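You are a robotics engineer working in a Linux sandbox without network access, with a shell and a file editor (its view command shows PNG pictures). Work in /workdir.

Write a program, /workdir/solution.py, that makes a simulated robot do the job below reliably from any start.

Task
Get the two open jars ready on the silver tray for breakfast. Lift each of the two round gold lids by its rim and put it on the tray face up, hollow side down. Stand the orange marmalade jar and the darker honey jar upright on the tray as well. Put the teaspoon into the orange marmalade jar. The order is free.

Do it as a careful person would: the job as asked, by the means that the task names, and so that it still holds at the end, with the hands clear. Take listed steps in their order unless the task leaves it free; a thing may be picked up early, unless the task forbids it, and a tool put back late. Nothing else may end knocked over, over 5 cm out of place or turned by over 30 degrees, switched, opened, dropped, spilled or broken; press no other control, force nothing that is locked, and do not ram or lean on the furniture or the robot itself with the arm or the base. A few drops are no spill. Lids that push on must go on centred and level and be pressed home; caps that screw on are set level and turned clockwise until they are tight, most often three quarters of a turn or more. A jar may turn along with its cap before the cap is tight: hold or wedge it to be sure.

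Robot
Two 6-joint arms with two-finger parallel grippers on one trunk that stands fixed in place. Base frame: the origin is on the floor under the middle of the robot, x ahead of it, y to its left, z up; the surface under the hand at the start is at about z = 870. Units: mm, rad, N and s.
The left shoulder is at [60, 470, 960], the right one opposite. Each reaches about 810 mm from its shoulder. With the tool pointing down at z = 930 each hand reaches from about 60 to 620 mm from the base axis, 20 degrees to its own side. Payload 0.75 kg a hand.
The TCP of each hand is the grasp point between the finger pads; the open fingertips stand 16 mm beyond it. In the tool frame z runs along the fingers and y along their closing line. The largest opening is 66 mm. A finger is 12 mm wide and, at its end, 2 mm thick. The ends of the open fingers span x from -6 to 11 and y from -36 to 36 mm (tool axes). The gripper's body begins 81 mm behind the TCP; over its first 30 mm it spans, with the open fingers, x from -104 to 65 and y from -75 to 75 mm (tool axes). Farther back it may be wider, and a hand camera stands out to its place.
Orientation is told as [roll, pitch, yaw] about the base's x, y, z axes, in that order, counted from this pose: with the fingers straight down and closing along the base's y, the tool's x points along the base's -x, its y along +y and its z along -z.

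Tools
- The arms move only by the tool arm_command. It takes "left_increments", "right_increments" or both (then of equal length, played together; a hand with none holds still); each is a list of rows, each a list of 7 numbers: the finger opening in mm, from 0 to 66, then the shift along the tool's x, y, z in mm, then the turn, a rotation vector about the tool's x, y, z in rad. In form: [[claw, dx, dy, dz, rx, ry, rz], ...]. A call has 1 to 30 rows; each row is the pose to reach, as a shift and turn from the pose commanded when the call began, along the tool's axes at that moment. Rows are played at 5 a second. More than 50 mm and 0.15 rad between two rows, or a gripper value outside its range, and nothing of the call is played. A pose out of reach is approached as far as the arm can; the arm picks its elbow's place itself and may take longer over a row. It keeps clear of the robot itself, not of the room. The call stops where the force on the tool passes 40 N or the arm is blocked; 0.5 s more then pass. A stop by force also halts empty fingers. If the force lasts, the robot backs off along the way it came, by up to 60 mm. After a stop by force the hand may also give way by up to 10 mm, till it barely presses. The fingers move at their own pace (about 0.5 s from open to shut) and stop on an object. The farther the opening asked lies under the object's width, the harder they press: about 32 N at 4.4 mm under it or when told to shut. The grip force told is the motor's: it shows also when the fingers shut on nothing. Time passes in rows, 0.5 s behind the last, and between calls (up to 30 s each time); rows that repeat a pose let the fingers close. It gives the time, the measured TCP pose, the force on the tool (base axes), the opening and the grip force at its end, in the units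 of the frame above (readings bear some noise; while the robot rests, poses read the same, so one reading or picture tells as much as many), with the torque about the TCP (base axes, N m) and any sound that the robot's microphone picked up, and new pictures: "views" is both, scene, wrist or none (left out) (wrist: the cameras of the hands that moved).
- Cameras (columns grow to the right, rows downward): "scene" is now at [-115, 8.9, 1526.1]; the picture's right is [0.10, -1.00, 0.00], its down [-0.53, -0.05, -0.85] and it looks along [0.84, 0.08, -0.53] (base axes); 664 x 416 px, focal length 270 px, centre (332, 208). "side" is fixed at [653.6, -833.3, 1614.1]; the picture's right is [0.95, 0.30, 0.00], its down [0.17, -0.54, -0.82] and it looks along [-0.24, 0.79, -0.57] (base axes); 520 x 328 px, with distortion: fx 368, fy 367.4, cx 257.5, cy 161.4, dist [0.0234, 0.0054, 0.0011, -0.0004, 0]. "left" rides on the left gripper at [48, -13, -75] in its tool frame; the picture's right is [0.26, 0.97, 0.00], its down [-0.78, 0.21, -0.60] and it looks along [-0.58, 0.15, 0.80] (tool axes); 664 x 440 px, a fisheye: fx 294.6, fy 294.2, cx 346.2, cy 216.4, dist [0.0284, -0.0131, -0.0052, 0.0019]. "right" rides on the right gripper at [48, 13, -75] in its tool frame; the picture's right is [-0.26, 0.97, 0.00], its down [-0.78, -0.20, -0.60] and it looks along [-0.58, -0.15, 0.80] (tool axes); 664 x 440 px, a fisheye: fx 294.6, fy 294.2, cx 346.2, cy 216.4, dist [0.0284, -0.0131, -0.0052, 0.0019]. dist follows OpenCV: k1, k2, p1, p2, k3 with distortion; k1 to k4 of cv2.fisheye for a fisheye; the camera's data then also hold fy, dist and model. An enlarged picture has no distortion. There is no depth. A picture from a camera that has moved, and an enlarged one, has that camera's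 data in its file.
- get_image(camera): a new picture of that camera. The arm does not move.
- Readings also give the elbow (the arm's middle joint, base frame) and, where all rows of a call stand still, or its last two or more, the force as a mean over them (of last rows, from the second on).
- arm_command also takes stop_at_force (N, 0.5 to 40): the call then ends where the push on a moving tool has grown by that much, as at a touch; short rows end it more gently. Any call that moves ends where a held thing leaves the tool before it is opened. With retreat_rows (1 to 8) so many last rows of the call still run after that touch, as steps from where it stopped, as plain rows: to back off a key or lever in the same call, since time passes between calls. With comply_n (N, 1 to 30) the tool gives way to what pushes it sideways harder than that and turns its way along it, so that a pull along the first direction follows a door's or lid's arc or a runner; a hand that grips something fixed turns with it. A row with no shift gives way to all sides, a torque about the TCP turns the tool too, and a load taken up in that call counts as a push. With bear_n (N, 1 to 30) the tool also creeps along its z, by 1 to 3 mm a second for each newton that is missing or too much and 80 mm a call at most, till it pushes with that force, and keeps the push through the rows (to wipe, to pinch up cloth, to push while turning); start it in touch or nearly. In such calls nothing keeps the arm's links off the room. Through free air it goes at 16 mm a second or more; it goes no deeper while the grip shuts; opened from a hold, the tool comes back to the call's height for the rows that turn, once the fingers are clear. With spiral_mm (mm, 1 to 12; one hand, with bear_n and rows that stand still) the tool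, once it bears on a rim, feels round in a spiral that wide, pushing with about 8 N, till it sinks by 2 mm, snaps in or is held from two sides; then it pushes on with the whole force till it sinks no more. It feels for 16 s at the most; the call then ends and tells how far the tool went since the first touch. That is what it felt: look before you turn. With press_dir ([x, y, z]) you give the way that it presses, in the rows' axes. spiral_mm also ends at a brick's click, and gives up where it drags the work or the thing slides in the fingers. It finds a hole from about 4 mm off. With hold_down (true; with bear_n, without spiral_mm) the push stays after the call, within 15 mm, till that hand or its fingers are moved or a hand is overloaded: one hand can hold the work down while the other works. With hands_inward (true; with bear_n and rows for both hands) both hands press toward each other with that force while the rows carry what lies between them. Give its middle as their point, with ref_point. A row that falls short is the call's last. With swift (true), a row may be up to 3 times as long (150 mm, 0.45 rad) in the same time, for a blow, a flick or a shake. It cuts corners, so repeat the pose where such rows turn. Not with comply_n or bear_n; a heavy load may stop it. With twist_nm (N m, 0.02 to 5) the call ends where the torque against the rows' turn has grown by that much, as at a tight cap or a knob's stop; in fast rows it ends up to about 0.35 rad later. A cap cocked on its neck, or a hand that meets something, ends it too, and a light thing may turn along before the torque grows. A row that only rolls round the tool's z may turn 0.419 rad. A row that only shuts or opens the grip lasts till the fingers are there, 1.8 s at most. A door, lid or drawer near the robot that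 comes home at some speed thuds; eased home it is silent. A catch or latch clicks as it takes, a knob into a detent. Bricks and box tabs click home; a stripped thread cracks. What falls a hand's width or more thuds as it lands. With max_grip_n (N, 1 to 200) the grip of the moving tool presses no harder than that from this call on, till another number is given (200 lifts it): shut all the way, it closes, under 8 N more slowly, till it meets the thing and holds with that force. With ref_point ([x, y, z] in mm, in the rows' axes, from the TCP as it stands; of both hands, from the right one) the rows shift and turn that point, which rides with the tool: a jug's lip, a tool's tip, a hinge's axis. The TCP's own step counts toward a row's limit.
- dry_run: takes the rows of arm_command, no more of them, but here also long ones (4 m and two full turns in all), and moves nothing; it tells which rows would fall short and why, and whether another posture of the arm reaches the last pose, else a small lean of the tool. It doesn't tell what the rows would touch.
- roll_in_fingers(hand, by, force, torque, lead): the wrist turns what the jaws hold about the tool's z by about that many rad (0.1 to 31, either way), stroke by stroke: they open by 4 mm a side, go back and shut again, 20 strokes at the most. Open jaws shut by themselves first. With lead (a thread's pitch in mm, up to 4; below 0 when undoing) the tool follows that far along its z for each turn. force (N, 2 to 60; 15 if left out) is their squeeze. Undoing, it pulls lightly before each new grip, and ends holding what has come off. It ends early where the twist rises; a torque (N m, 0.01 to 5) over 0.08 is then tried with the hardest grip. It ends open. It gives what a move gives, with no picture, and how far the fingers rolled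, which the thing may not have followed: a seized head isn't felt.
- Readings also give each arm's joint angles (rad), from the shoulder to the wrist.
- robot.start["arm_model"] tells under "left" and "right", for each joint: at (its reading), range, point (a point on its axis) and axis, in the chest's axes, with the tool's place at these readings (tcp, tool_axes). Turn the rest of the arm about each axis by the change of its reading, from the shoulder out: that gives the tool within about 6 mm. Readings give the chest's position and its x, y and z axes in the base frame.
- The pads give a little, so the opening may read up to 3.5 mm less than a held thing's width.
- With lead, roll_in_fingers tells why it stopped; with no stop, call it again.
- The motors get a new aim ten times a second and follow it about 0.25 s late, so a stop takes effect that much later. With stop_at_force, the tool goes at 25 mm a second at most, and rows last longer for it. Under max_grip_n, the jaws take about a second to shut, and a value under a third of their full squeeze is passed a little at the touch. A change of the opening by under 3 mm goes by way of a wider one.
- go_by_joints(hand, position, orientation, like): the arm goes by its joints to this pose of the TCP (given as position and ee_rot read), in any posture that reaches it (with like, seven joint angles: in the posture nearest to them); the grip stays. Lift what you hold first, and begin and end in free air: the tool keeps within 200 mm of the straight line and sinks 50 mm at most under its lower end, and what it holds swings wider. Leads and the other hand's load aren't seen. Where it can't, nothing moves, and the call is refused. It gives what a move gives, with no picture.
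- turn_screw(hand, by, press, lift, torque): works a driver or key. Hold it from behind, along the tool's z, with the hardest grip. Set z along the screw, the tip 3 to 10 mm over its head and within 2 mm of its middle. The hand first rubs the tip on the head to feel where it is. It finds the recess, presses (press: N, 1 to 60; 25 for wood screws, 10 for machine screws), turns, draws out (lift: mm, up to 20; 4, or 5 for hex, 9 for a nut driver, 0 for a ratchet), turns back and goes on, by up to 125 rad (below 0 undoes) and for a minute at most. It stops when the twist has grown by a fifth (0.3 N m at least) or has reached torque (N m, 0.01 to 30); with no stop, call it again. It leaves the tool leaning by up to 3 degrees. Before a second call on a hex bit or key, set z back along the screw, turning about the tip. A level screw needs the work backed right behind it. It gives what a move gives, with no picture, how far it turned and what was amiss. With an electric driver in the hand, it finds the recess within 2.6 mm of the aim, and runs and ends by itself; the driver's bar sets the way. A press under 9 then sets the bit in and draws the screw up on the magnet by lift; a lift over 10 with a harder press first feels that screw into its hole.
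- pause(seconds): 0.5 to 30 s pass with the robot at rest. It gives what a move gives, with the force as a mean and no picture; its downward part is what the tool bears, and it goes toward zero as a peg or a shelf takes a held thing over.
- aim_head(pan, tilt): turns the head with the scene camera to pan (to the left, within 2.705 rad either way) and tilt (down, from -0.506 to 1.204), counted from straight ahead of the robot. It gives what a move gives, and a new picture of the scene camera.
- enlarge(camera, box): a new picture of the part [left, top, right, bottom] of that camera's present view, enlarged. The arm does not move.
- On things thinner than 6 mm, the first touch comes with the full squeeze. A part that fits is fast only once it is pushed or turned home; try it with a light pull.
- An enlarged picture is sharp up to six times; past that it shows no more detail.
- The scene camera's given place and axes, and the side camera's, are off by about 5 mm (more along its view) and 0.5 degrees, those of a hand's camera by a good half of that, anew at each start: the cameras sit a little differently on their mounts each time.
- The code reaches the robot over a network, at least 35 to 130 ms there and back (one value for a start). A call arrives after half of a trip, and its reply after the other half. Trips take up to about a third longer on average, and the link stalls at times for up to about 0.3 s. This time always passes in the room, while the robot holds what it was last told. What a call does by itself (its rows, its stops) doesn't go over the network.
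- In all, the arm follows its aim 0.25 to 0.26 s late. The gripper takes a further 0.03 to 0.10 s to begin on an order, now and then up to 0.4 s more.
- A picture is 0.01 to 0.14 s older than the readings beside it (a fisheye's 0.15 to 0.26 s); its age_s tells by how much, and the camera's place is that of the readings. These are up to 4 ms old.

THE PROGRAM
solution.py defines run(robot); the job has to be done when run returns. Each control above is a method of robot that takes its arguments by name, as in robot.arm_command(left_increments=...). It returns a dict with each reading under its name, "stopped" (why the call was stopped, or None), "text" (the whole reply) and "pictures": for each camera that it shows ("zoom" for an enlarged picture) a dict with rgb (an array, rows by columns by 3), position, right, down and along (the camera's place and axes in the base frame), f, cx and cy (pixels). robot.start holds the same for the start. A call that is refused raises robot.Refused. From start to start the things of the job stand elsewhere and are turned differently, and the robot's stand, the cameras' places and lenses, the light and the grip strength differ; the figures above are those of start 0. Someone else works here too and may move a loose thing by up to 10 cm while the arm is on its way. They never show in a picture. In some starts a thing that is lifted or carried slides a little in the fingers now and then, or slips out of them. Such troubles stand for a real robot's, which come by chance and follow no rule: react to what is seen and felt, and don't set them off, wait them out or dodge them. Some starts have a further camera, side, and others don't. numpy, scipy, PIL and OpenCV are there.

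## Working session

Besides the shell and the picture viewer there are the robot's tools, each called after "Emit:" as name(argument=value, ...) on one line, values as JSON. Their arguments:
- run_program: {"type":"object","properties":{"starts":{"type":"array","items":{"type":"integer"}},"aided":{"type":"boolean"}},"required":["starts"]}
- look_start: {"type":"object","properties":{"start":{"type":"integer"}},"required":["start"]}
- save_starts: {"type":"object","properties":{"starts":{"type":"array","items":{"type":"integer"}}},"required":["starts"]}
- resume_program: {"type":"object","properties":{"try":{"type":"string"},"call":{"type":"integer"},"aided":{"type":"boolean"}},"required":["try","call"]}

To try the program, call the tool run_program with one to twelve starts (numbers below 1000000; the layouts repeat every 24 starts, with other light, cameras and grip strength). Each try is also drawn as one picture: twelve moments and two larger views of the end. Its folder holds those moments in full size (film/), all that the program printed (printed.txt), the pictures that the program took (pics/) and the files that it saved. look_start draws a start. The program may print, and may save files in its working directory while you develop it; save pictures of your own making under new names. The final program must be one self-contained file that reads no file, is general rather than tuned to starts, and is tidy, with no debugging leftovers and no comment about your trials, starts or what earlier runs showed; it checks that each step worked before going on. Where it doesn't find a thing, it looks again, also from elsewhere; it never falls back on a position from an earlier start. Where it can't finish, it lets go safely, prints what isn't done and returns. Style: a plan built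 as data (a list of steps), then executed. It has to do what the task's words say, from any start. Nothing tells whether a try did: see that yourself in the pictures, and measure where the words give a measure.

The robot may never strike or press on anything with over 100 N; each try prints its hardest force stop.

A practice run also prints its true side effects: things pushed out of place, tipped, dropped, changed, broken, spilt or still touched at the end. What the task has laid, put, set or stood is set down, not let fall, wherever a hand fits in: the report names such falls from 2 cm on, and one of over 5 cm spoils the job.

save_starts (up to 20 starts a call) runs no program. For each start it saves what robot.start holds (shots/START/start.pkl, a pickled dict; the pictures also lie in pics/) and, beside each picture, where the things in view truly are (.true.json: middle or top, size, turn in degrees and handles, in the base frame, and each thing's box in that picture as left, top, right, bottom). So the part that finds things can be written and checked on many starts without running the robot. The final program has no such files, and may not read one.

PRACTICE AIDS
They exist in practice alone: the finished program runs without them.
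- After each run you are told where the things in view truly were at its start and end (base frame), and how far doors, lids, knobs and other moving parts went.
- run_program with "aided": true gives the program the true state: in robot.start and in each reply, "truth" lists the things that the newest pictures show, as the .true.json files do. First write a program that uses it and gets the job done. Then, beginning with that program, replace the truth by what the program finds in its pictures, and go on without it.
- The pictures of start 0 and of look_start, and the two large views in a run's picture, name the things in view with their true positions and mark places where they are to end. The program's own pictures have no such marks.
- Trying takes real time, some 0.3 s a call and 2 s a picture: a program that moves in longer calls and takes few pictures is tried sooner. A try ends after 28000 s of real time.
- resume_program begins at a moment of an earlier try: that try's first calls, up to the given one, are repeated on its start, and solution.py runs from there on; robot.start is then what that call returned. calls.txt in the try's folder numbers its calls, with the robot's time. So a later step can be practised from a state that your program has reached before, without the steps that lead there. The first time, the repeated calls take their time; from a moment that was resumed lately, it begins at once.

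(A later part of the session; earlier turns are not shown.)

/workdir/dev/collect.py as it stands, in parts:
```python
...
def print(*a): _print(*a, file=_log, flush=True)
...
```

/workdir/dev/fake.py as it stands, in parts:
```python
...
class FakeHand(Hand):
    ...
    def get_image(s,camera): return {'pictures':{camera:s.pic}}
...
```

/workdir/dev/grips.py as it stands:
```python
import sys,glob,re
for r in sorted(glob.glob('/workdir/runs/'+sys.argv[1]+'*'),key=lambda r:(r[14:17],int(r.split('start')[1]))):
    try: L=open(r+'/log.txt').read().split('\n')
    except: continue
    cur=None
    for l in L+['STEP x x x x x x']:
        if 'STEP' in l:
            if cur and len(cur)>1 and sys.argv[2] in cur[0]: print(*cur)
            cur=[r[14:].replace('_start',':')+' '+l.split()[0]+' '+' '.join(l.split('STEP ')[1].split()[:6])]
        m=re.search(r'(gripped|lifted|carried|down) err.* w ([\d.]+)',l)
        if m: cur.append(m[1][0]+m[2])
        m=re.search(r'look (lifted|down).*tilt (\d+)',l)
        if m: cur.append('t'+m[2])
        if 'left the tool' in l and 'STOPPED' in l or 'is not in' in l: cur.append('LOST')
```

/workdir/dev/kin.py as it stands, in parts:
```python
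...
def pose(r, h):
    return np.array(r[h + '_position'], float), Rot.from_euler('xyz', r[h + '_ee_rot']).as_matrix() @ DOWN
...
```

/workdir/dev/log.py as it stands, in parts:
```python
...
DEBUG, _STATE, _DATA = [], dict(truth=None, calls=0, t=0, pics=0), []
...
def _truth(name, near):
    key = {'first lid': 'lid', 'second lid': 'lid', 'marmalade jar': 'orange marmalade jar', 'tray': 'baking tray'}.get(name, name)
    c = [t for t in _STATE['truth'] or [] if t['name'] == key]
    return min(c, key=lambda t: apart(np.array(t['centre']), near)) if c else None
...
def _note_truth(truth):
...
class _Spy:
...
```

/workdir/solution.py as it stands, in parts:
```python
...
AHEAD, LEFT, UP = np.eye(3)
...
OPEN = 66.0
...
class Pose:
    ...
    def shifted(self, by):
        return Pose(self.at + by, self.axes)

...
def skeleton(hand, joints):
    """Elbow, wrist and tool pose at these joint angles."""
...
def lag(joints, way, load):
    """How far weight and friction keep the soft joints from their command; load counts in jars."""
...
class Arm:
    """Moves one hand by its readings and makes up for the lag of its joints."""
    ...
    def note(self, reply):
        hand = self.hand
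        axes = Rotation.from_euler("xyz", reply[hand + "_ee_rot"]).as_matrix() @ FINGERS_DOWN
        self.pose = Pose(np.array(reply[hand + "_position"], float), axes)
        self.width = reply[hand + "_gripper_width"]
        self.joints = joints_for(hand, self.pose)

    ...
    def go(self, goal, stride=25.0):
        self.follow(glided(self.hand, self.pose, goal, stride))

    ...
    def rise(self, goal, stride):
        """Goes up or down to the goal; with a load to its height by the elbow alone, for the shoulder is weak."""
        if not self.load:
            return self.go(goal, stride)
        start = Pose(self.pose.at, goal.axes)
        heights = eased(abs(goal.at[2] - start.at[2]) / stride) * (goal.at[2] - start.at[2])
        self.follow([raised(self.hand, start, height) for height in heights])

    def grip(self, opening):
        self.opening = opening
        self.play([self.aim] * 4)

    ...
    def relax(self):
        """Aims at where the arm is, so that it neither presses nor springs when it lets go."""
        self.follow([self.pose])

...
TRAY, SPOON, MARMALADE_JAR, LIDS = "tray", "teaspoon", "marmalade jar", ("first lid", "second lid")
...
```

```bash
cd /workdir; sed -n 1,400p runs/033_start22/log.txt | sed -n '/^ *4[0-9] /,/^ *60 /p' | cut -c1-230; echo; sed -n '/^ *9[0-9] /,/^115 /p' runs/033_start22/log.txt | cut -c1-230; echo; sed -n '/^ *9[5-9] /,/^116 /p' runs/033_start12/log.txt | cut -c1-230; cat runs/033_start22/calls.txt | sed -n 50,58p | cut -c1-200; python dev/grips.py 033 jar
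```

```text
 44    83 scene fir [511.  -8.][6. 3.] hon [ 698. -212.][3. 3.] tra [562. 106.][2. 5.] sec [472. 365.][2. 4.] tea [358.  40.][0. 2.] mar [717. 424.][3. 4.] cup [889. 161.] 0.99 /0.70/0.8 0.68 /0.76/1.0 0.52 /0.92/1.0 0.96 /1.00/1.
 44    83 STEP marmalade jar left 55 0.0 0 [603.1 174.5 870. ]
 47    93  sight marmalade jar sup 0.88 vis 1.00 cov 0.54 at [716.6 419.9 877. ] moved [-0.4 -4.5  7. ] tilt [-1.6 -2.7] mount 1.00 true [714.0, 420.0] foot [870.0, 973.0] tilt 0 yaw -158.0
 49    96  sight marmalade jar sup 0.68 vis 0.89 cov 0.49 at [716.2 419.9 876.5] moved [-0.4 -0.1 -0.5] tilt [-2.2 -2.8] mount 1.00 true [714.0, 420.0] foot [870.0, 973.0] tilt 0 yaw -158.0
 51    97  sight marmalade jar sup 0.59 vis 0.73 cov 0.41 at [717.4 419.5 876.1] moved [ 1.1 -0.3 -0.4] tilt [-2.6 -3.6] mount 1.00 true [714.0, 420.0] foot [870.0, 973.0] tilt 0 yaw -158.0
 52   100   grasp err [-0.2 -0.8 -0. ] deg [ 0.2 -0.1  0.1] w 66.0 F [-19.5   0.8  -1. ] q [-0.09, 0.51, 1.42, -0.01, 0.21, 0.08]
 54   103   gripped err [-0.2 -0.4  0.3] deg [ 0.2 -0.   0.3] w 54.8 F [-1.7  1.   0. ] q [-0.09, 0.51, 1.41, -0.01, 0.21, 0.08]
 56   107 STOPPED stopped in row 7 (left hand): the held thing left the tool; the commanded pose is now the measured one
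 60   114 TROUBLE the left arm was stopped: stopped in row 7 (left hand): the held thing left the tool; the commanded pose is now the measured one

 96   186 scene fir [511.  -8.][6. 3.] hon [607.  -6.][8. 3.] tra [562. 106.][2. 5.] sec [472. 365.][2. 4.] tea [358.  40.][0. 2.] mar [721. 424.][3. 5.] cup [889. 161.] 0.99 /0.70/0.8 0.67 /0.76/1.0 0.59 /0.78/1.0 0.96 /1.00/1.0 
 96   186 STEP marmalade jar left 65 0.0 0 [603.8 120.5 870. ]
 99   196  sight marmalade jar sup 0.87 vis 1.00 cov 0.54 at [720.5 419.2 876.6] moved [-0.3 -4.4  6.6] tilt [-1.6 -2.7] mount 1.00 true [718.0, 419.0] foot [870.0, 973.0] tilt 0 yaw -158.0
101   199  sight marmalade jar sup 0.69 vis 0.90 cov 0.50 at [720.  418.8 876.3] moved [-0.6 -0.4 -0.2] tilt [-2.2 -2.8] mount 1.00 true [718.0, 419.0] foot [870.0, 973.0] tilt 0 yaw -158.0
103   201  sight marmalade jar sup 0.63 vis 0.65 cov 0.32 at [718.7 416.  876.2] moved [-1.3 -2.9 -0.2] tilt [-2.1 -3.2] mount 1.00 true [718.0, 419.0] foot [870.0, 973.0] tilt 0 yaw -158.0
105   202  sight marmalade jar sup 0.74 vis 0.67 cov 0.26 at [719.  416.4 876.6] moved [0.3 0.4 0.4] tilt [-2.6 -3.6] mount 1.00 true [718.0, 419.0] foot [870.0, 973.0] tilt 0 yaw -158.0
106   205   grasp err [-0.5  1.  -0.2] deg [-0.3 -0.1  0.2] w 65.4 F [-18.4   0.8   0.2] q [-0.09, 0.51, 1.54, -0.0, -0.08, 0.07]
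108   208   gripped err [-0.3  0.2  0.1] deg [-0.2  0.  -0.1] w 55.1 F [ 2.7 -0.7  0.6] q [-0.09, 0.51, 1.53, 0.01, -0.08, 0.07]
110   212   lifted err [-0.1  1.3  3.1] deg [-0.1 -0.3  0.4] w 55.1 F [-14.2   1.5  -9.6] q [-0.09, 0.51, 1.39, -0.01, 0.06, 0.07]
110   212   look lifted true [735.0, 418.0] foot [912.0, 1016.0] tilt 0 yaw -158.0
111   216 STOPPED stopped in row 17 (left hand): the held thing left the tool; the commanded pose is now the measured one
115   223 TROUBLE the left arm was stopped: stopped in row 17 (left hand): the held thing left the tool; the commanded pose is now the measured one

 98   197 scene hon [ 715. -623.][11. -7.] mar [ 715. -338.][16. -7.] sec [ 507. -334.][10. -7.] cup [ 864. -331.] tra [ 594. -376.][ 0. -4.] fir [ 613. -403.][12. -6.] tea [ 288. -185.][ 2. -3.] 0.98 /0.80/1.0 0.62 /0.72/0.8 0.52
 98   197 STEP honey jar right 75 0.0 0 [ 481.6 -431.1  870. ]
101   207  sight honey jar sup 0.89 vis 1.00 cov 0.49 at [ 704.5 -617.8  872.9] moved [-10.6   5.2   2.9] tilt [-1.4 -1.6] mount 1.00 true [704.0, -616.0] foot [870.0, 966.0] tilt 0 yaw 159.0
103   210  sight honey jar sup 0.90 vis 0.89 cov 0.49 at [ 704.8 -619.6  872.6] moved [ 0.3 -1.8 -0.3] tilt [-2.3 -1.7] mount 1.00 true [704.0, -616.0] foot [870.0, 966.0] tilt 0 yaw 159.0
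105   213  sight honey jar sup 0.58 vis 0.57 cov 0.16 at [ 701.4 -628.6  873.7] moved [-3.4 -9.   1.1] tilt [-2.2 -1.4] mount 1.00 true [704.0, -616.0] foot [870.0, 966.0] tilt 0 yaw 159.0
107   214  sight honey jar sup 0.62 vis 0.56 cov 0.20 at [ 701.2 -628.7  874. ] moved [-0.2 -0.2  0.3] tilt [-1.9 -1.4] mount 1.00 true [704.0, -616.0] foot [870.0, 966.0] tilt 0 yaw 159.0
108   218   grasp err [-0.8  0.3 -0.7] deg [ 0.1 -0.1  0.1] w 66.1 F [-19.8   0.8   1.5] q [-0.25, 0.55, 1.62, -0.0, -0.38, 0.03]
110   220   gripped err [-0.7  0.9 -0.8] deg [-0.2  0.   0.3] w 52.1 F [ 0.8  0.4 -0.4] q [-0.25, 0.55, 1.62, -0.0, -0.37, 0.02]
112   224 STOPPED stopped in row 7 (right hand): the held thing left the tool; the commanded pose is now the measured one
116   232 TROUBLE the right arm was stopped: stopped in row 7 (right hand): the held thing left the tool; the commanded pose is now the measured one
50 97.2 s arm_command
51 97.3 s get_image
52 100.2 s arm_command
53 101.2 s arm_command
54 102.8 s arm_command
55 104.8 s arm_command
56 106.8 s arm_command
57 108.5 s arm_command
58 110.9 s arm_command
033:2 7 honey jar right 45 0.0 0 g54.4 l52.4 t0 c52.4 d52.4 t0
033:2 36 marmalade jar left 75 0.0 0 g54.0 l54.0 t1 c54.0 d53.9 t1
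033:12 7 marmalade jar right 65 0.0 60 g54.4 l54.4 t1 c54.4 d54.4 t1
033:12 98 honey jar right 75 0.0 0 g52.1 LOST
033:12 121 honey jar right 55 0.0 30 g52.7 l51.5 t0 c51.5 d51.5 t2
033:16 7 honey jar right 75 0.0 0 g53.0 l53.0 t1 c53.0 d53.0 t2
033:16 45 marmalade jar left 65 0.0 0 g54.1 l54.1 t0 d54.1 t2
033:16 81 marmalade jar left 75 0.0 0 g54.1 l54.1 t1 d54.1 t1
033:16 117 marmalade jar left 65 0.0 0 g54.6 l54.6 t0 d54.6 t1
033:16 155 marmalade jar left 75 0.0 0 g54.3 l54.3 t0 d54.3 t2
033:16 191 marmalade jar left 65 0.0 0 g54.4 l54.4 t0 c54.4 d54.4 t1
033:17 7 honey jar right 45 0.0 0 g52.7 l52.7 t0 c52.7 d52.7 t0
033:17 95 marmalade jar left 75 0.0 0 g53.9 l53.9 t0 c53.3 d53.3 t2
033:18 7 marmalade jar left 45 0.0 0 g54.7 l54.7 t1 c54.6 d54.6 t0
033:18 36 honey jar right 65 0.0 0 g52.1 l52.1 t0 c52.1 d52.1 t0
033:19 75 honey jar right 75 0.0 0 g53.1 l53.1 t0 c53.1 d53.1 t1
033:19 106 marmalade jar left 45 0.0 0 g54.7 l54.7 t0 c54.7 d54.7 t0
033:20 66 honey jar right 75 0.0 0 g52.3 l52.3 t1 c52.3 d52.3 t1
033:20 97 marmalade jar left 55 0.0 0 g54.6 l54.6 t0 c54.6 d54.6 t0
033:21 36 marmalade jar left 65 0.0 0 g53.7 l53.2 t0 c53.2 d53.2 t1
033:21 66 honey jar right 75 0.0 0 g51.6 l51.6 t0 c51.6 d51.6 t2
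033:22 44 marmalade jar left 55 0.0 0 g54.8 LOST
033:22 65 honey jar right 75 0.0 0 g52.3 l52.3 t0 c52.3 d52.2 t1
033:22 96 marmalade jar left 65 0.0 0 g55.1 l55.1 t0 LOST
033:22 149 marmalade jar left 45 0.0 30 g55.0 l55.0 t1 c55.0 d55.0 t0
033:23 36 honey jar right 45 0.0 0 g54.0 l53.3 t0 c53.3 d53.2 t0
033:23 95 marmalade jar left 75 0.0 0 g53.1 l53.1 t0 c53.1 d53.1 t1
```

```bash
cd /workdir; grep -H "held thing left" runs/*/log.txt | cut -c1-110; grep -H "is not in the" runs/0[23]*/log.txt | cut -c1-120; ls runs | sed 's/_start.*//' | uniq -c | tail -22 | tr '\n' ' '
```

```text
runs/019_start4/log.txt: 90   126 STOPPED stopped in row 9 (left hand): the held thing left the tool; the comm
runs/019_start4/log.txt: 90   126 TROUBLE the left arm was stopped: stopped in row 9 (left hand): the held thi
runs/024_start14/log.txt:129   240 STOPPED stopped in row 9 (left hand): the held thing left the tool; the com
runs/024_start14/log.txt:133   249 TROUBLE the left arm was stopped: stopped in row 9 (left hand): the held th
runs/030_start14/log.txt:  2   244 STOPPED stopped in row 9 (left hand): the held thing left the tool; the com
runs/031_start14/log.txt: 20   249 STOPPED stopped in row 7 (left hand): the held thing left the tool; the com
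runs/031_start14/log.txt:214   476 STOPPED stopped in row 5 (left hand): the held thing left the tool; the com
runs/032_start14/log.txt:117   173 STOPPED stopped in row 5 (left hand): the held thing left the tool; the com
runs/033_start12/log.txt:112   224 STOPPED stopped in row 7 (right hand): the held thing left the tool; the co
runs/033_start12/log.txt:116   232 TROUBLE the right arm was stopped: stopped in row 7 (right hand): the held 
runs/033_start21/log.txt:147   270 STOPPED stopped in row 6 (left hand): the held thing left the tool; the com
runs/033_start21/log.txt:151   277 TROUBLE the left arm was stopped: stopped in row 6 (left hand): the held th
runs/033_start22/log.txt: 56   107 STOPPED stopped in row 7 (left hand): the held thing left the tool; the com
runs/033_start22/log.txt: 60   114 TROUBLE the left arm was stopped: stopped in row 7 (left hand): the held th
runs/033_start22/log.txt:111   216 STOPPED stopped in row 17 (left hand): the held thing left the tool; the co
runs/033_start22/log.txt:115   223 TROUBLE the left arm was stopped: stopped in row 17 (left hand): the held t
runs/021_start4/log.txt:176   299 TROUBLE the teaspoon is not in the left hand
runs/024_start12/log.txt:530  1068 TROUBLE the marmalade jar is not in the right hand
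      1 012       1 013       1 014       1 015       1 016       1 017       1 018       5 019       1 020       8 021       1 022       1 023       8 024       1 025      12 026       8 027       1 028       1 029       1 030       1 031       1 032      10 033 
```

```bash
cd /workdir; cat > dev/exp_slip2.py <<'E'
def run(robot):
    if robot.start.get('truth'): _note_truth(robot.start['truth'])
    robot=_Spy(robot)
    hand=Arm(robot,'left'); hand.opening=0.0
    hand.aim=skeleton('left', hand.joints - lag(hand.joints, 0, 0))[2]
    def shot(tag):
        r=robot.get_image(camera='left'); Image.fromarray(r['pictures']['left']['rgb']).save(tag+'_w.png')
        t=_truth(MARMALADE_JAR,hand.pose.at)
        print(tag,_STATE['t'],'w',hand.width,hand.pose.at,t['centre'],t['foot_top_z'],t['tilt'], _STATE['reply'].get('left_grip_force'))
    shot('a')
    r=robot.enlarge(camera='left',box=[200,150,500,400]); Image.fromarray(r['pictures']['zoom']['rgb']).save('a_z.png')
    base=hand.pose
    for k in range(6):
        hand.load=1.0
        try: hand.rise(base.shifted((k+1)*8*UP),4.0)
        except Trouble as e: print(e)
        shot('c%d'%k)
E
sleep 200; cat dev/ev6.out; cat src/[a-z]_*.py dev/log.py dev/exp_slip2.py > solution.py; ls runs/033_start22 | head -30; cat dev/common.py | head -20
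```

```text
calls.txt
film
film.png
h007.pkl
h007.png
h044.pkl
h044.png
h065.pkl
h065.png
h096.pkl
h096.png
h120.pkl
h120.png
h149.pkl
h149.png
h180.pkl
h180.png
h221.pkl
h221.png
joints.txt
log.txt
p207.pkl
pics
printed.txt
s047.pkl
s049.pkl
s051.pkl
s068.pkl
s070.pkl
s072.pkl
import sys,pickle,glob,os,time
DEBUG=[]
for f in sorted(glob.glob('/workdir/src/[a-z]_*.py')): exec(compile(open(f).read(),f,'exec'))
from PIL import Image
np.set_printoptions(precision=1,suppress=True,linewidth=200)
def draw(v,items,box=None,K=1,gain=1.2,base=None):
    im=np.clip(v.rgb*gain,0,255).astype(np.uint8) if base is None else np.repeat((base*200).astype(np.uint8)[...,None],3,2)
    im=cv2.resize(im,None,fx=K,fy=K,interpolation=cv2.INTER_CUBIC)
    for pts,col in items:
        for u in (v.pixels(pts)+.5)*K-.5:
            if np.all(np.abs(u)<5000): cv2.circle(im,(int(u[0]*16),int(u[1]*16)),12,col,-1,cv2.LINE_AA,4)
    if box is not None:
        im=np.pad(im,((600,600),(600,600),(0,0)))[600+int(box[1]*K):600+int(box[1]*K)+int(box[3]*K),600+int(box[0]*K):600+int(box[0]*K)+int(box[2]*K)]
    return im
def sheet(ims,cols,path='/workdir/dev/m.png'):
    h=max(i.shape[0] for i in ims);w=max(i.shape[1] for i in ims)
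    W=np.zeros((h*((len(ims)+cols-1)//cols),w*cols,3),np.uint8)
    for k,i in enumerate(ims): W[h*(k//cols):h*(k//cols)+i.shape[0],w*(k%cols):w*(k%cols)+i.shape[1]]=i
    Image.fromarray(W).save(path)
def calib(pic,pose,width=66):
```

Emit:
resume_program(try="033_start22", call=54, aided=true)

```text
start 22: the program ran to its end; ended at 113 s after 14 calls; force stops 0; side effects: none; picture: runs/034_start22/film.png
truly, at the start (base frame, mm): lid middle [470.0, 361.0, 877.0], turned -180.0 degrees; baking tray middle [560.0, 101.0, 879.0], turned -90.0 degrees; lid middle [470.0, -159.0, 877.0], turned -180.0 degrees; honey jar middle [695.0, -215.0, 918.0], turned -108.0 degrees; orange marmalade jar middle [714.0, 420.0, 921.0], turned -158.0 degrees; teaspoon middle [357.0, 38.0, 877.0], turned -55.0 degrees; hob power key middle [399.0, -675.0, 874.0], slid to -0.0 (shut 0.0, open 2.0); hob minus key middle [399.0, -715.0, 874.0], slid to -0.0 (shut 0.0, open 2.0); hob plus key middle [399.0, -755.0, 874.0], slid to -0.0 (shut 0.0, open 2.0)
truly, at the end (base frame, mm): lid middle [470.0, 361.0, 877.0], turned -180.0 degrees; baking tray middle [560.0, 101.0, 879.0], turned -90.0 degrees; lid middle [505.0, -11.0, 881.0], turned -171.0 degrees; honey jar middle [695.0, -215.0, 918.0], turned -108.0 degrees; orange marmalade jar middle [718.0, 419.0, 921.0], turned -158.0 degrees; teaspoon middle [357.0, 38.0, 877.0], turned -55.0 degrees; red cup middle [850.0, 151.0, 940.0], turned 180.0 degrees; hob power key middle [399.0, -675.0, 874.0], slid to -0.0 (shut 0.0, open 2.0); hob minus key middle [399.0, -715.0, 874.0], slid to -0.0 (shut 0.0, open 2.0); hob plus key middle [399.0, -755.0, 874.0], slid to -0.0 (shut 0.0, open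 2.0); hob one zone key middle [399.0, -815.0, 874.0], slid to -0.0 (shut 0.0, open 2.0); hob two zone key middle [399.0, -855.0, 874.0], slid to -0.0 (shut 0.0, open 2.0); hob three zone key middle [399.0, -895.0, 874.0], slid to -0.0 (shut 0.0, open 2.0)
truly, parts that move: hob power key slides from 0 (shut) to 2 (open) mm: -0 at the start, -0 to -0 on the way, -0 at the end; hob minus key slides from 0 (shut) to 2 (open) mm: -0 at the start, -0 to -0 on the way, -0 at the end; hob plus key slides from 0 (shut) to 2 (open) mm: -0 at the start, -0 to -0 on the way, -0 at the end; hob one zone key slides from 0 (shut) to 2 (open) mm: -0 at the start, -0 to -0 on the way, -0 at the end; hob two zone key slides from 0 (shut) to 2 (open) mm: -0 at the start, -0 to -0 on the way, -0 at the end; hob three zone key slides from 0 (shut) to 2 (open) mm: -0 at the start, -0 to -0 on the way, -0 at the end; island upper wide drawer slides from 0 (shut) to 430 (open) mm: 0 at the start, 0 to 0 on the way, 0 at the end
a 0 w 54.9 [707.2 413.8 980.3] [714.0, 420.0, 922.0] [870.0, 973.0] 0 None
c0 105.0 w 54.9 [710.3 413.1 990.1] [717.0, 419.0, 931.0] [879.0, 983.0] 0 None
the left arm was stopped: stopped in row 4 (left hand): the held thing left the tool; the commanded pose is now the measured one
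c1 107.3 w 0.2 [ 714.   412.4 1000.3] [718.0, 419.0, 921.0] [870.0, 973.0] 0 None
c2 108.8 w 0.2 [ 717.9  412.6 1011.6] [718.0, 419.0, 921.0] [870.0, 973.0] 0 None
c3 110.0 w 0.2 [ 720.7  411.9 1020.1] [718.0, 419.0, 921.0] [870.0, 973.0] 0 None
c4 111.3 w 0.2 [ 722.6  411.9 1029.1] [718.0, 419.0, 921.0] [870.0, 973.0] 0 None
c5 112.5 w 0.2 [ 724.1  412.  1036.8] [718.0, 419.0, 921.0] [870.0, 973.0] 0 None
```

```bash
cd /workdir; cat dev/ev6.out dev/ev6.time; python - <<'E'
from PIL import Image
import numpy as np
r='runs/034_start22/'
ims=[Image.open(r+n).convert('RGB').resize((664,440)) for n in ('a_w.png','a_z.png','c0_w.png','c1_w.png')]
W=Image.new('RGB',(1328,880))
for k,i in enumerate(ims): W.paste(i,(664*(k%2),440*(k//2)))
W.save('dev/m2.png')
E
```

```text
0 14.8s 5 mar 0.0+0.8 m40 | sec 0.0+3.5 m33 | fir 0.0+0.6 m61 | hon 0.0+2.7 m27 | dip 2.8
1 9.3s 5 mar 0.0+0.8 m54 | sec 0.0+0.9 m61 | fir 0.0+1.3 m33 | hon 0.0+2.7 m27 | dip 2.8
2 14.5s 6 hon 0.0+0.9 m41 | sec 0.0+0.6 m61 | fir 0.0+8.2 m33 | mar 7.4+0.9 m-128 | mar 0.0+3.9 m26 | dip 8.1
3 22.0s 6 fir 0.7+0.5 m37 | sec 0.4+0.5 m47 | hon 7.4+0.5 m27 | mar 0.0+2.6 m-113 | mar 0.0+0.8 m40 | dip 0.0
4 7.5s 5 hon 0.0+0.9 m31 | fir 0.0+0.7 m61 | sec 0.0+1.4 m33 | mar 0.0+3.3 m26 | dip 6.0
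5 11.1s 5 hon 0.0+0.8 m31 | mar 0.0+1.1 m68 | sec 0.0+1.4 m33 | fir 0.0+5.4 m23 | dip 2.1
6 14.1s 6 hon 0.0+0.7 m31 | mar 0.0+0.8 m26 | sec 2.9+1.2 m33 | fir 0.0+1.0 m-129 | fir 0.0+3.0 m33 | dip 6.0
7 22.6s 5 sec 0.0+0.6 m61 | mar 0.1+1.4 m68 | fir 0.0+1.3 m33 | hon 10.3+2.2 m27 | dip 8.3
8 18.2s 6 fir 0.3+0.6 m61 | mar 0.0+1.2 m26 | sec 4.7+1.6 m61 | hon 0.0+0.8 m-112 | hon 0.0+3.8 m26 | dip 3.0
9 11.3s 5 mar 0.0+0.8 m68 | hon 0.0+0.7 m31 | sec 0.0+1.6 m33 | fir 0.0+2.1 m33 | dip 2.8
10 14.4s 5 mar 0.0+0.7 m40 | sec 0.0+3.7 m33 | fir 1.3+1.9 m33 | hon 0.0+5.3 m31 | dip 0.0
11 23.3s 5 fir 0.0+2.5 m33 | sec 0.0+0.6 m61 | hon 0.0+0.8 m41 | mar 0.0+1.2 m30 | dip 6.9
12 22.9s 5 fir 0.0+0.6 m47 | mar 9.2+0.5 m29 | sec 0.0+0.9 m61 | hon 6.2+0.8 m27 | dip 2.8
13 17.5s 6 hon 0.0+0.9 m26 | mar 0.0+1.0 m54 | fir 0.1+1.3 m33 | sec 0.0+0.5 m-115 | sec 0.0+5.2 m33 | dip 2.8
14 15.9s 5 mar 0.0+0.9 m40 | sec 0.0+2.3 m33 | fir 0.0+1.3 m33 | hon 0.0+1.5 m31 | dip 2.8
15 16.6s 6 mar 0.0+0.6 m40 | sec 2.6+0.5 m37 | fir 0.3+1.3 m33 | hon 0.0+0.8 m-112 | hon 0.0+1.8 m27 | dip 2.8
16 16.7s 6 mar 0.0+0.9 m54 | fir 0.2+0.6 m61 | hon 6.4+0.8 m31 | sec 0.0+0.5 m-115 | sec 2.5+2.0 m19 | dip 2.8
17 9.1s 5 fir 0.0+3.5 m33 | hon 0.0+0.5 m31 | sec 0.0+1.2 m33 | mar 0.0+9.3 m53 | dip 2.0
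18 8.9s 5 mar 0.0+0.6 m40 | sec 0.0+5.2 m33 | fir 0.1+1.5 m33 | hon 0.0+9.4 m31 | dip 0.5
19 17.9s 6 mar 0.0+0.7 m82 | fir 0.0+1.5 m37 | sec 0.0+4.7 m33 | hon 0.0+0.7 m-141 | hon 0.0+15.5 m13 | dip 2.8
20 15.2s 5 fir 0.0+0.7 m61 | sec 0.0+3.9 m33 | hon 0.0+4.3 m27 | mar 0.0+1.2 m30 | dip 1.7
21 10.4s 5 mar 0.0+1.0 m54 | sec 0.0+2.5 m33 | hon 0.0+0.8 m31 | fir 0.0+1.3 m33 | dip 7.4
22 16.7s 5 sec 0.0+3.3 m33 | fir 0.0+0.6 m61 | hon 0.0+0.8 m31 | mar 0.0+1.0 m26 | dip 2.8
23 18.3s 5 sec 0.0+0.6 m61 | hon 0.0+1.0 m41 | fir 0.8+7.4 m33 | mar 0.0+7.4 m26 | dip 13.7

real	6m10.885s
user	5m44.807s
sys	0m9.136s
```

View /workdir/dev/m2.png

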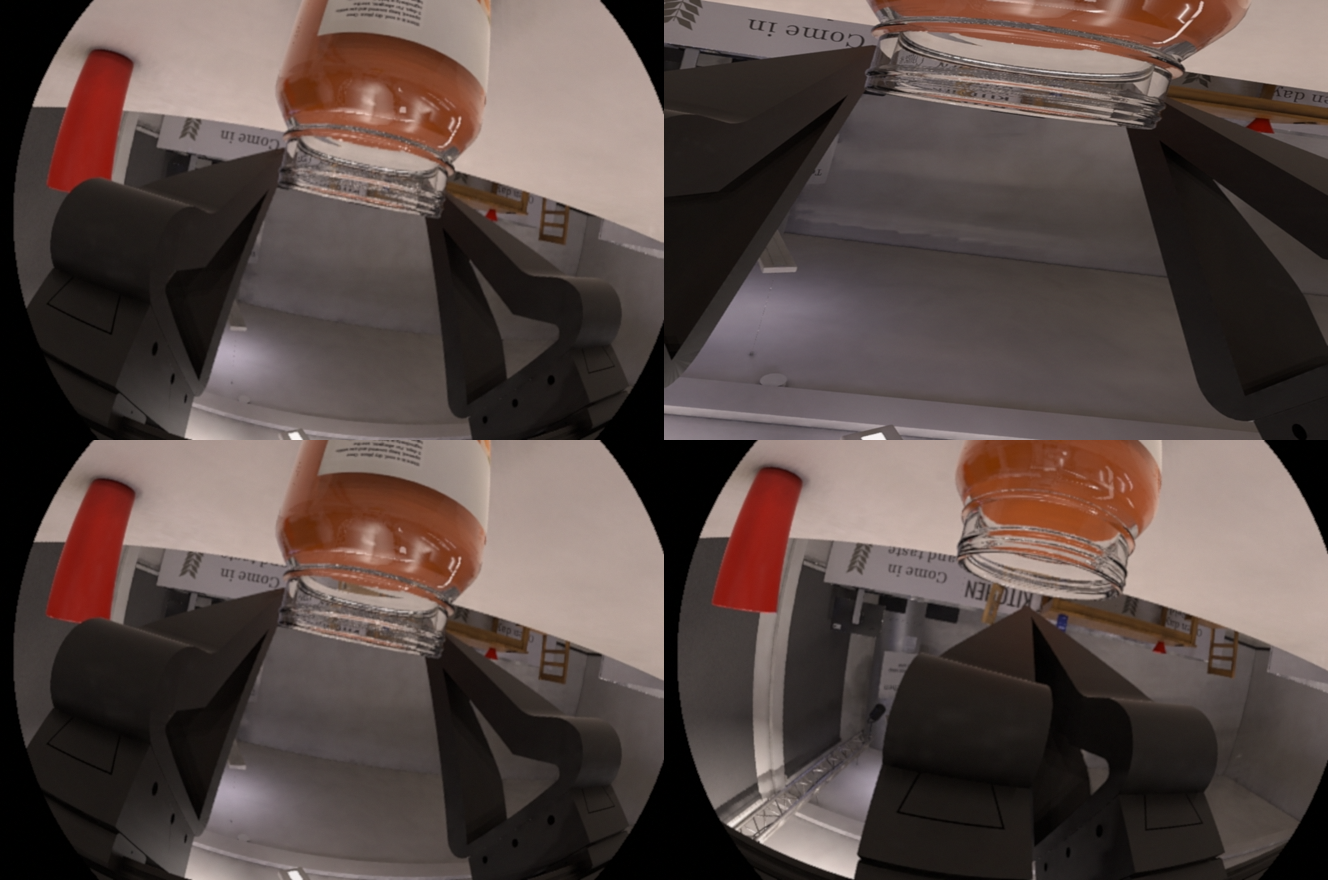

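```bash
cd /workdir; cat > dev/exp_slip3.py <<'E'
def run(robot):
    if robot.start.get('truth'): _note_truth(robot.start['truth'])
    robot=_Spy(robot)
    hand=Arm(robot,'left')
    hand.aim=skeleton('left', hand.joints - lag(hand.joints, 0, 0))[2]
    hand.grip(OPEN)
    def shot(tag):
        r=robot.get_image(camera='left'); Image.fromarray(r['pictures']['left']['rgb']).save(tag+'_w.png')
        t=_truth(MARMALADE_JAR,hand.pose.at)
        print(tag,_STATE['t'],'w',hand.width,hand.pose.at,t['centre'],t['foot_top_z'],t['tilt'], _STATE['reply'].get('left_grip_force'))
    base=hand.pose
    hand.go(base.shifted(-5*UP),3.0); hand.relax(); hand.grip(0.0)
    shot('a')
    base=hand.pose
    for k in range(6):
        hand.load=1.0
        try: hand.rise(base.shifted((k+1)*6*UP),4.0)
        except Trouble as e: print(e)
        shot('c%d'%k)
    for k in range(4):
        hand.note(robot.pause(seconds=1.0)); shot('d%d'%k)
E
cat src/[a-z]_*.py dev/log.py dev/exp_slip3.py > solution.py
```

```text
(no output)
```

Emit:
resume_program(try="033_start22", call=54, aided=true)

```text
start 22: the program ran to its end; ended at 126 s after 25 calls; force stops 0; side effects: jam is still touched; picture: runs/035_start22/film.png
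truly, at the start (base frame, mm): lid middle [470.0, 361.0, 877.0], turned -180.0 degrees; baking tray middle [560.0, 101.0, 879.0], turned -90.0 degrees; lid middle [470.0, -159.0, 877.0], turned -180.0 degrees; honey jar middle [695.0, -215.0, 918.0], turned -108.0 degrees; orange marmalade jar middle [714.0, 420.0, 921.0], turned -158.0 degrees; teaspoon middle [357.0, 38.0, 877.0], turned -55.0 degrees; hob power key middle [399.0, -675.0, 874.0], slid to -0.0 (shut 0.0, open 2.0); hob minus key middle [399.0, -715.0, 874.0], slid to -0.0 (shut 0.0, open 2.0); hob plus key middle [399.0, -755.0, 874.0], slid to -0.0 (shut 0.0, open 2.0)
truly, at the end (base frame, mm): lid middle [470.0, 361.0, 877.0], turned -180.0 degrees; baking tray middle [560.0, 101.0, 879.0], turned -90.0 degrees; lid middle [505.0, -11.0, 881.0], turned -171.0 degrees; honey jar middle [695.0, -215.0, 918.0], turned -108.0 degrees; orange marmalade jar middle [726.0, 418.0, 961.0], turned -158.0 degrees; teaspoon middle [357.0, 38.0, 877.0], turned -55.0 degrees; red cup middle [850.0, 151.0, 940.0], turned 180.0 degrees; hob power key middle [399.0, -675.0, 874.0], slid to -0.0 (shut 0.0, open 2.0); hob minus key middle [399.0, -715.0, 874.0], slid to -0.0 (shut 0.0, open 2.0); hob plus key middle [399.0, -755.0, 874.0], slid to -0.0 (shut 0.0, open 2.0); hob one zone key middle [399.0, -815.0, 874.0], slid to -0.0 (shut 0.0, open 2.0); hob two zone key middle [399.0, -855.0, 874.0], slid to -0.0 (shut 0.0, open 2.0); hob three zone key middle [399.0, -895.0, 874.0], slid to -0.0 (shut 0.0, open 2.0)
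truly, parts that move: hob power key slides from 0 (shut) to 2 (open) mm: -0 at the start, -0 to -0 on the way, -0 at the end; hob minus key slides from 0 (shut) to 2 (open) mm: -0 at the start, -0 to -0 on the way, -0 at the end; hob plus key slides from 0 (shut) to 2 (open) mm: -0 at the start, -0 to -0 on the way, -0 at the end; hob one zone key slides from 0 (shut) to 2 (open) mm: -0 at the start, -0 to -0 on the way, -0 at the end; hob two zone key slides from 0 (shut) to 2 (open) mm: -0 at the start, -0 to -0 on the way, -0 at the end; hob three zone key slides from 0 (shut) to 2 (open) mm: -0 at the start, -0 to -0 on the way, -0 at the end
a 108.9 w 55.4 [708.2 412.8 977.2] [714.0, 419.0, 922.0] [870.0, 973.0] 0 None
c0 110.6 w 54.9 [711.2 413.1 985.2] [717.0, 420.0, 929.0] [877.0, 981.0] 1 None
c1 112.0 w 54.9 [712.5 412.9 989.7] [718.0, 419.0, 934.0] [882.0, 986.0] 1 None
c2 113.7 w 54.9 [714.6 412.5 996.4] [720.0, 419.0, 940.0] [888.0, 992.0] 0 None
c3 115.1 w 54.9 [ 716.   412.  1002.4] [722.0, 419.0, 946.0] [894.0, 998.0] 0 None
c4 116.6 w 54.9 [ 717.5  412.8 1007.6] [723.0, 419.0, 951.0] [899.0, 1003.0] 1 None
c5 118.2 w 54.9 [ 719.1  412.6 1015. ] [725.0, 419.0, 959.0] [907.0, 1011.0] 1 None
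d0 120.0 w 54.9 [ 719.4  412.4 1015.8] [725.0, 419.0, 959.0] [907.0, 1011.0] 1 None
d1 121.9 w 54.9 [ 719.9  412.3 1016.4] [725.0, 418.0, 960.0] [908.0, 1012.0] 0 None
d2 123.7 w 54.9 [ 719.8  412.2 1017.2] [726.0, 418.0, 961.0] [909.0, 1013.0] 0 None
d3 125.5 w 54.9 [ 719.9  412.2 1017.7] [726.0, 418.0, 961.0] [909.0, 1013.0] 0 None
```

```bash
cd /workdir; for r in 019 021 024 031 032; do python dev/grips.py $r jar; done; grep -n "^MARMALADE =\|^HONEY =" -r dev/old* runs/024_start14/*.py runs/*/solution*.py 2>/dev/null | head; ls dev; cat runs/029_start14/printed.txt runs/030_start14/printed.txt | cut -c1-200
```

```text
021:1 37 marmalade jar left 55 0.0 0 g55.6 l53.7 t1 c53.7 d53.7 t0
021:1 94 honey jar right 55 0.0 0 g55.7 l51.7 t1 c51.7 d51.7 t0
021:2 7 honey jar right 45 0.0 0 g56.8 l51.9 t1 c51.9 d51.9 t0
021:3 66 honey jar right 55 0.0 30 g55.0 l53.5 t0 c53.5 d53.5 t1
021:3 129 marmalade jar left 65 0.0 0 g56.8 l54.5 t0 c54.0 d54.0 t1
021:3 158 marmalade jar right 45 0.0 0 g57.8 l54.1 t1 c53.3 d53.0 t0
021:4 37 honey jar right 45 0.0 0 g55.9 l52.3 t1 c52.3 d52.3 t0
021:4 119 marmalade jar left 65 0.0 0 g55.9 l54.4 t1 c54.1 d54.1 t1
021:5 7 marmalade jar left 65 0.0 0 g61.2 l53.7 t1 c53.8 d53.8 t0
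021:5 34 honey jar right 45 0.0 0 g54.7 l53.1 t1 c53.1 d53.3 t0
021:6 7 honey jar right 45 0.0 0 g55.7 l51.7 t1 c51.7 d51.6 t0
021:6 35 marmalade jar left 65 0.0 0 g59.9 l55.1 t0 c55.1 d55.1 t1
021:7 37 marmalade jar left 75 0.0 0 g56.7 l54.1 t0 c54.1 d54.1 t0
021:7 95 honey jar right 65 0.0 60 g56.4 l52.0 t1 c52.0 d52.0 t2
024:9 7 marmalade jar left 65 0.0 0 g58.2 l55.0 t1 c55.0 d55.0 t1
024:9 35 honey jar right 45 0.0 0 g56.0 l51.5 t0 c51.5 d51.5 t0
024:10 7 marmalade jar left 45 0.0 0 g58.5 l53.1 t1 c53.2 d53.2 t0
024:10 90 honey jar right 75 0.0 0 g54.5 l52.5 t1 c52.5 d52.5 t0
024:11 35 marmalade jar left 65 0.0 0 g56.9 l54.9 t0 c54.9 d54.9 t0
024:11 67 honey jar right 55 0.0 0 g56.4 l52.2 t1 c52.2 d52.2 t0
024:12 21 honey jar right 75 0.0 0 g54.7 l52.8 t1 c52.8 d52.8 t1
024:12 150 marmalade jar right 75 0.0 0 g56.1 l54.4 t1 c53.3 d53.3 t2
024:12 196 marmalade jar right 65 0.0 60 g57.4 l53.7 t1 c53.2 d53.2 t2
024:12 270 marmalade jar right 55 0.0 0 g58.2 l53.2 t1 c53.2 d53.2 t1
024:12 513 marmalade jar right 45 -0.5 0 g60.3 l10.9 t0 LOST
024:13 7 honey jar right 65 0.0 0 g55.2 l53.3 t1 c53.3 d53.3 t1
024:13 35 marmalade jar left 45 0.0 0 g58.5 l54.2 t1 c54.2 d54.2 t0
024:14 86 honey jar right 65 0.0 0 g56.3 l53.2 t1 c53.2 d53.2 t1
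024:14 116 marmalade jar left 55 0.0 0 g59.5 LOST
024:14 138 marmalade jar left 65 0.0 0 g59.2 l54.1 t1 c54.1 d54.0 t1
024:15 7 marmalade jar left 45 0.0 0 g57.1 l53.6 t1 c53.6 d53.8 t0
024:15 93 honey jar right 55 0.0 0 g54.5 l53.2 t0 c53.2 d53.2 t1
024:15 124 honey jar left 45 0.0 0 g56.5 l52.6 t1 c52.6 d52.5 t0
024:16 7 honey jar right 75 0.0 0 g54.3 l53.1 t1 d53.1 t0
024:16 76 honey jar right 75 0.0 0 g53.4 l52.7 t1 d52.7 t0
024:16 109 honey jar right 75 0.0 0 g52.8 l52.1 t1 d52.1 t2
024:16 140 honey jar right 65 0.0 30 g54.1 d51.5 t2
024:16 171 honey jar right 75 0.0 0 g52.8 l51.9 t0 d52.0 t0
024:16 202 honey jar right 65 0.0 30 g54.4 d51.6 t1
024:16 231 honey jar right 75 0.0 0 g53.5 l51.5 t1 d51.5 t1
024:16 263 honey jar right 65 0.0 60 g54.5 d51.4 t3
024:16 293 honey jar right 75 0.0 0 g53.2 l51.7 t1 d51.7 t1
024:16 323 honey jar right 65 0.0 60 g61.2 d51.7 t2
024:16 350 honey jar right 75 0.0 0 g53.3 l51.7 t0 d51.6 t1
024:16 379 honey jar right 65 0.0 60 g52.2 d51.9 t3
024:16 455 honey jar right 75 0.0 0 g53.9 l51.6 t1 d51.6 t0
024:16 485 marmalade jar left 55 0.0 0 g56.8 l53.8 t1 c53.8 d53.7 t0
024:16 518 honey jar right 75 0.0 0 g51.7 l51.7 t1 d51.6 t0
runs/024_start14/solution.py:650:MARMALADE = Kind(MARMALADE_SHAPE, orange, 0.33, True, (96.0, 6.0), *JAR_WAYS)
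runs/024_start14/solution.py:651:HONEY = Kind(HONEY_SHAPE, amber, 0.28, True, (89.0, 6.0), *JAR_WAYS)
runs/008_start0/solution.py:573:MARMALADE = Kind(MARMALADE_SHAPE, orange, 0.25, True, 56.0, (96.0, 6.0), JAR_PITCHES, JAR_APPROACH)
runs/008_start0/solution.py:574:HONEY = Kind(HONEY_SHAPE, amber, 0.15, True, 53.5, (89.0, 6.0), JAR_PITCHES, JAR_APPROACH)
runs/009_start0/solution.py:573:MARMALADE = Kind(MARMALADE_SHAPE, orange, 0.25, True, 56.0, (96.0, 6.0), JAR_PITCHES, JAR_APPROACH)
runs/009_start0/solution.py:574:HONEY = Kind(HONEY_SHAPE, amber, 0.15, True, 53.5, (89.0, 6.0), JAR_PITCHES, JAR_APPROACH)
runs/015_start0/solution.py:577:MARMALADE = Kind(MARMALADE_SHAPE, orange, 0.25, True, 56.0, (96.0, 6.0), JAR_PITCHES, JAR_APPROACH)
runs/015_start0/solution.py:578:HONEY = Kind(HONEY_SHAPE, amber, 0.15, True, 53.5, (89.0, 6.0), JAR_PITCHES, JAR_APPROACH)
runs/016_start0/solution.py:610:MARMALADE = Kind(MARMALADE_SHAPE, orange, 0.25, True, (96.0, 6.0), *JAR_WAYS)
runs/016_start0/solution.py:611:HONEY = Kind(HONEY_SHAPE, amber, 0.15, True, (89.0, 6.0), *JAR_WAYS)
__pycache__
build.sh
col.py
collect.py
common.py
ev1.py
ev10.py
ev11.py
ev12.py
ev13.py
ev14.py
ev15.py
ev16.py
ev17.py
ev18.py
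ev2.py
ev3.py
ev4.py
ev5.py
ev6.out
ev6.py
ev6.time
ev7.py
ev8.py
ev9.py
exp_slip.py
exp_slip2.py
exp_slip3.py
exp_views.py
fake.py
fing.py
fingfit.py
grips.py
head0.py
id1.py
id2.py
id3.py
id4.py
jumps.py
kin.py
lay.py
list.py
log.py
m.png
m2.png
montage.py
o.txt
o0.txt
o1.txt
prof.py
scenes0.png
scenes1.png
sh.py
sh2.py
solution_021.py
solution_024.py
solution_keep.py
sp.py
spoonfeat.pkl
spoontest.py
sub.py
sum.py
sysid.py
t1.py
t2.py
t3.py
t4.py
t5.py
t6.py
t8.py
vis.py
a 0 w 59.6 [680.4 419.7 969.5] [688.0, 419.0, 921.0] [870.0, 973.0] 0
b 239.5 w 58.8 [680.6 419.7 970. ] [688.0, 419.0, 921.0] [870.0, 973.0] 0
c0 241.6 w 54.6 [684.4 420.  979.7] [691.0, 419.0, 926.0] [874.0, 979.0] 1
c1 243.2 w 54.6 [688.  420.5 989.3] [695.0, 420.0, 936.0] [884.0, 988.0] 1
c2 244.7 w 54.6 [691.  421.  998.6] [697.0, 421.0, 945.0] [893.0, 998.0] 1
c3 246.3 w 54.6 [ 693.6  420.8 1006.9] [700.0, 421.0, 954.0] [901.0, 1006.0] 1
c4 247.8 w 54.6 [ 696.3  421.2 1016.4] [702.0, 422.0, 963.0] [910.0, 1016.0] 2
the left arm was stopped: stopped in row 9 (left hand): the held thing left the tool; the commanded pose is now the measured one
a 243.7 w 0.0 [ 699.8  418.2 1024.5] [693.0, 420.0, 921.0] [870.0, 973.0] 0
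b 247.7 w 0.0 [ 699.7  418.3 1024.3] [693.0, 420.0, 921.0] [870.0, 973.0] 0Traceback (most recent call last):
  File "/workdir/dev/grips.py", line 11, in <module>
    if m: cur.append(m[1][0]+m[2])
          ^^^^^^^^^^
AttributeError: 'NoneType' object has no attribute 'append'
Traceback (most recent call last):
  File "/workdir/dev/grips.py", line 11, in <module>
    if m: cur.append(m[1][0]+m[2])
          ^^^^^^^^^^
AttributeError: 'NoneType' object has no attribute 'append'
```

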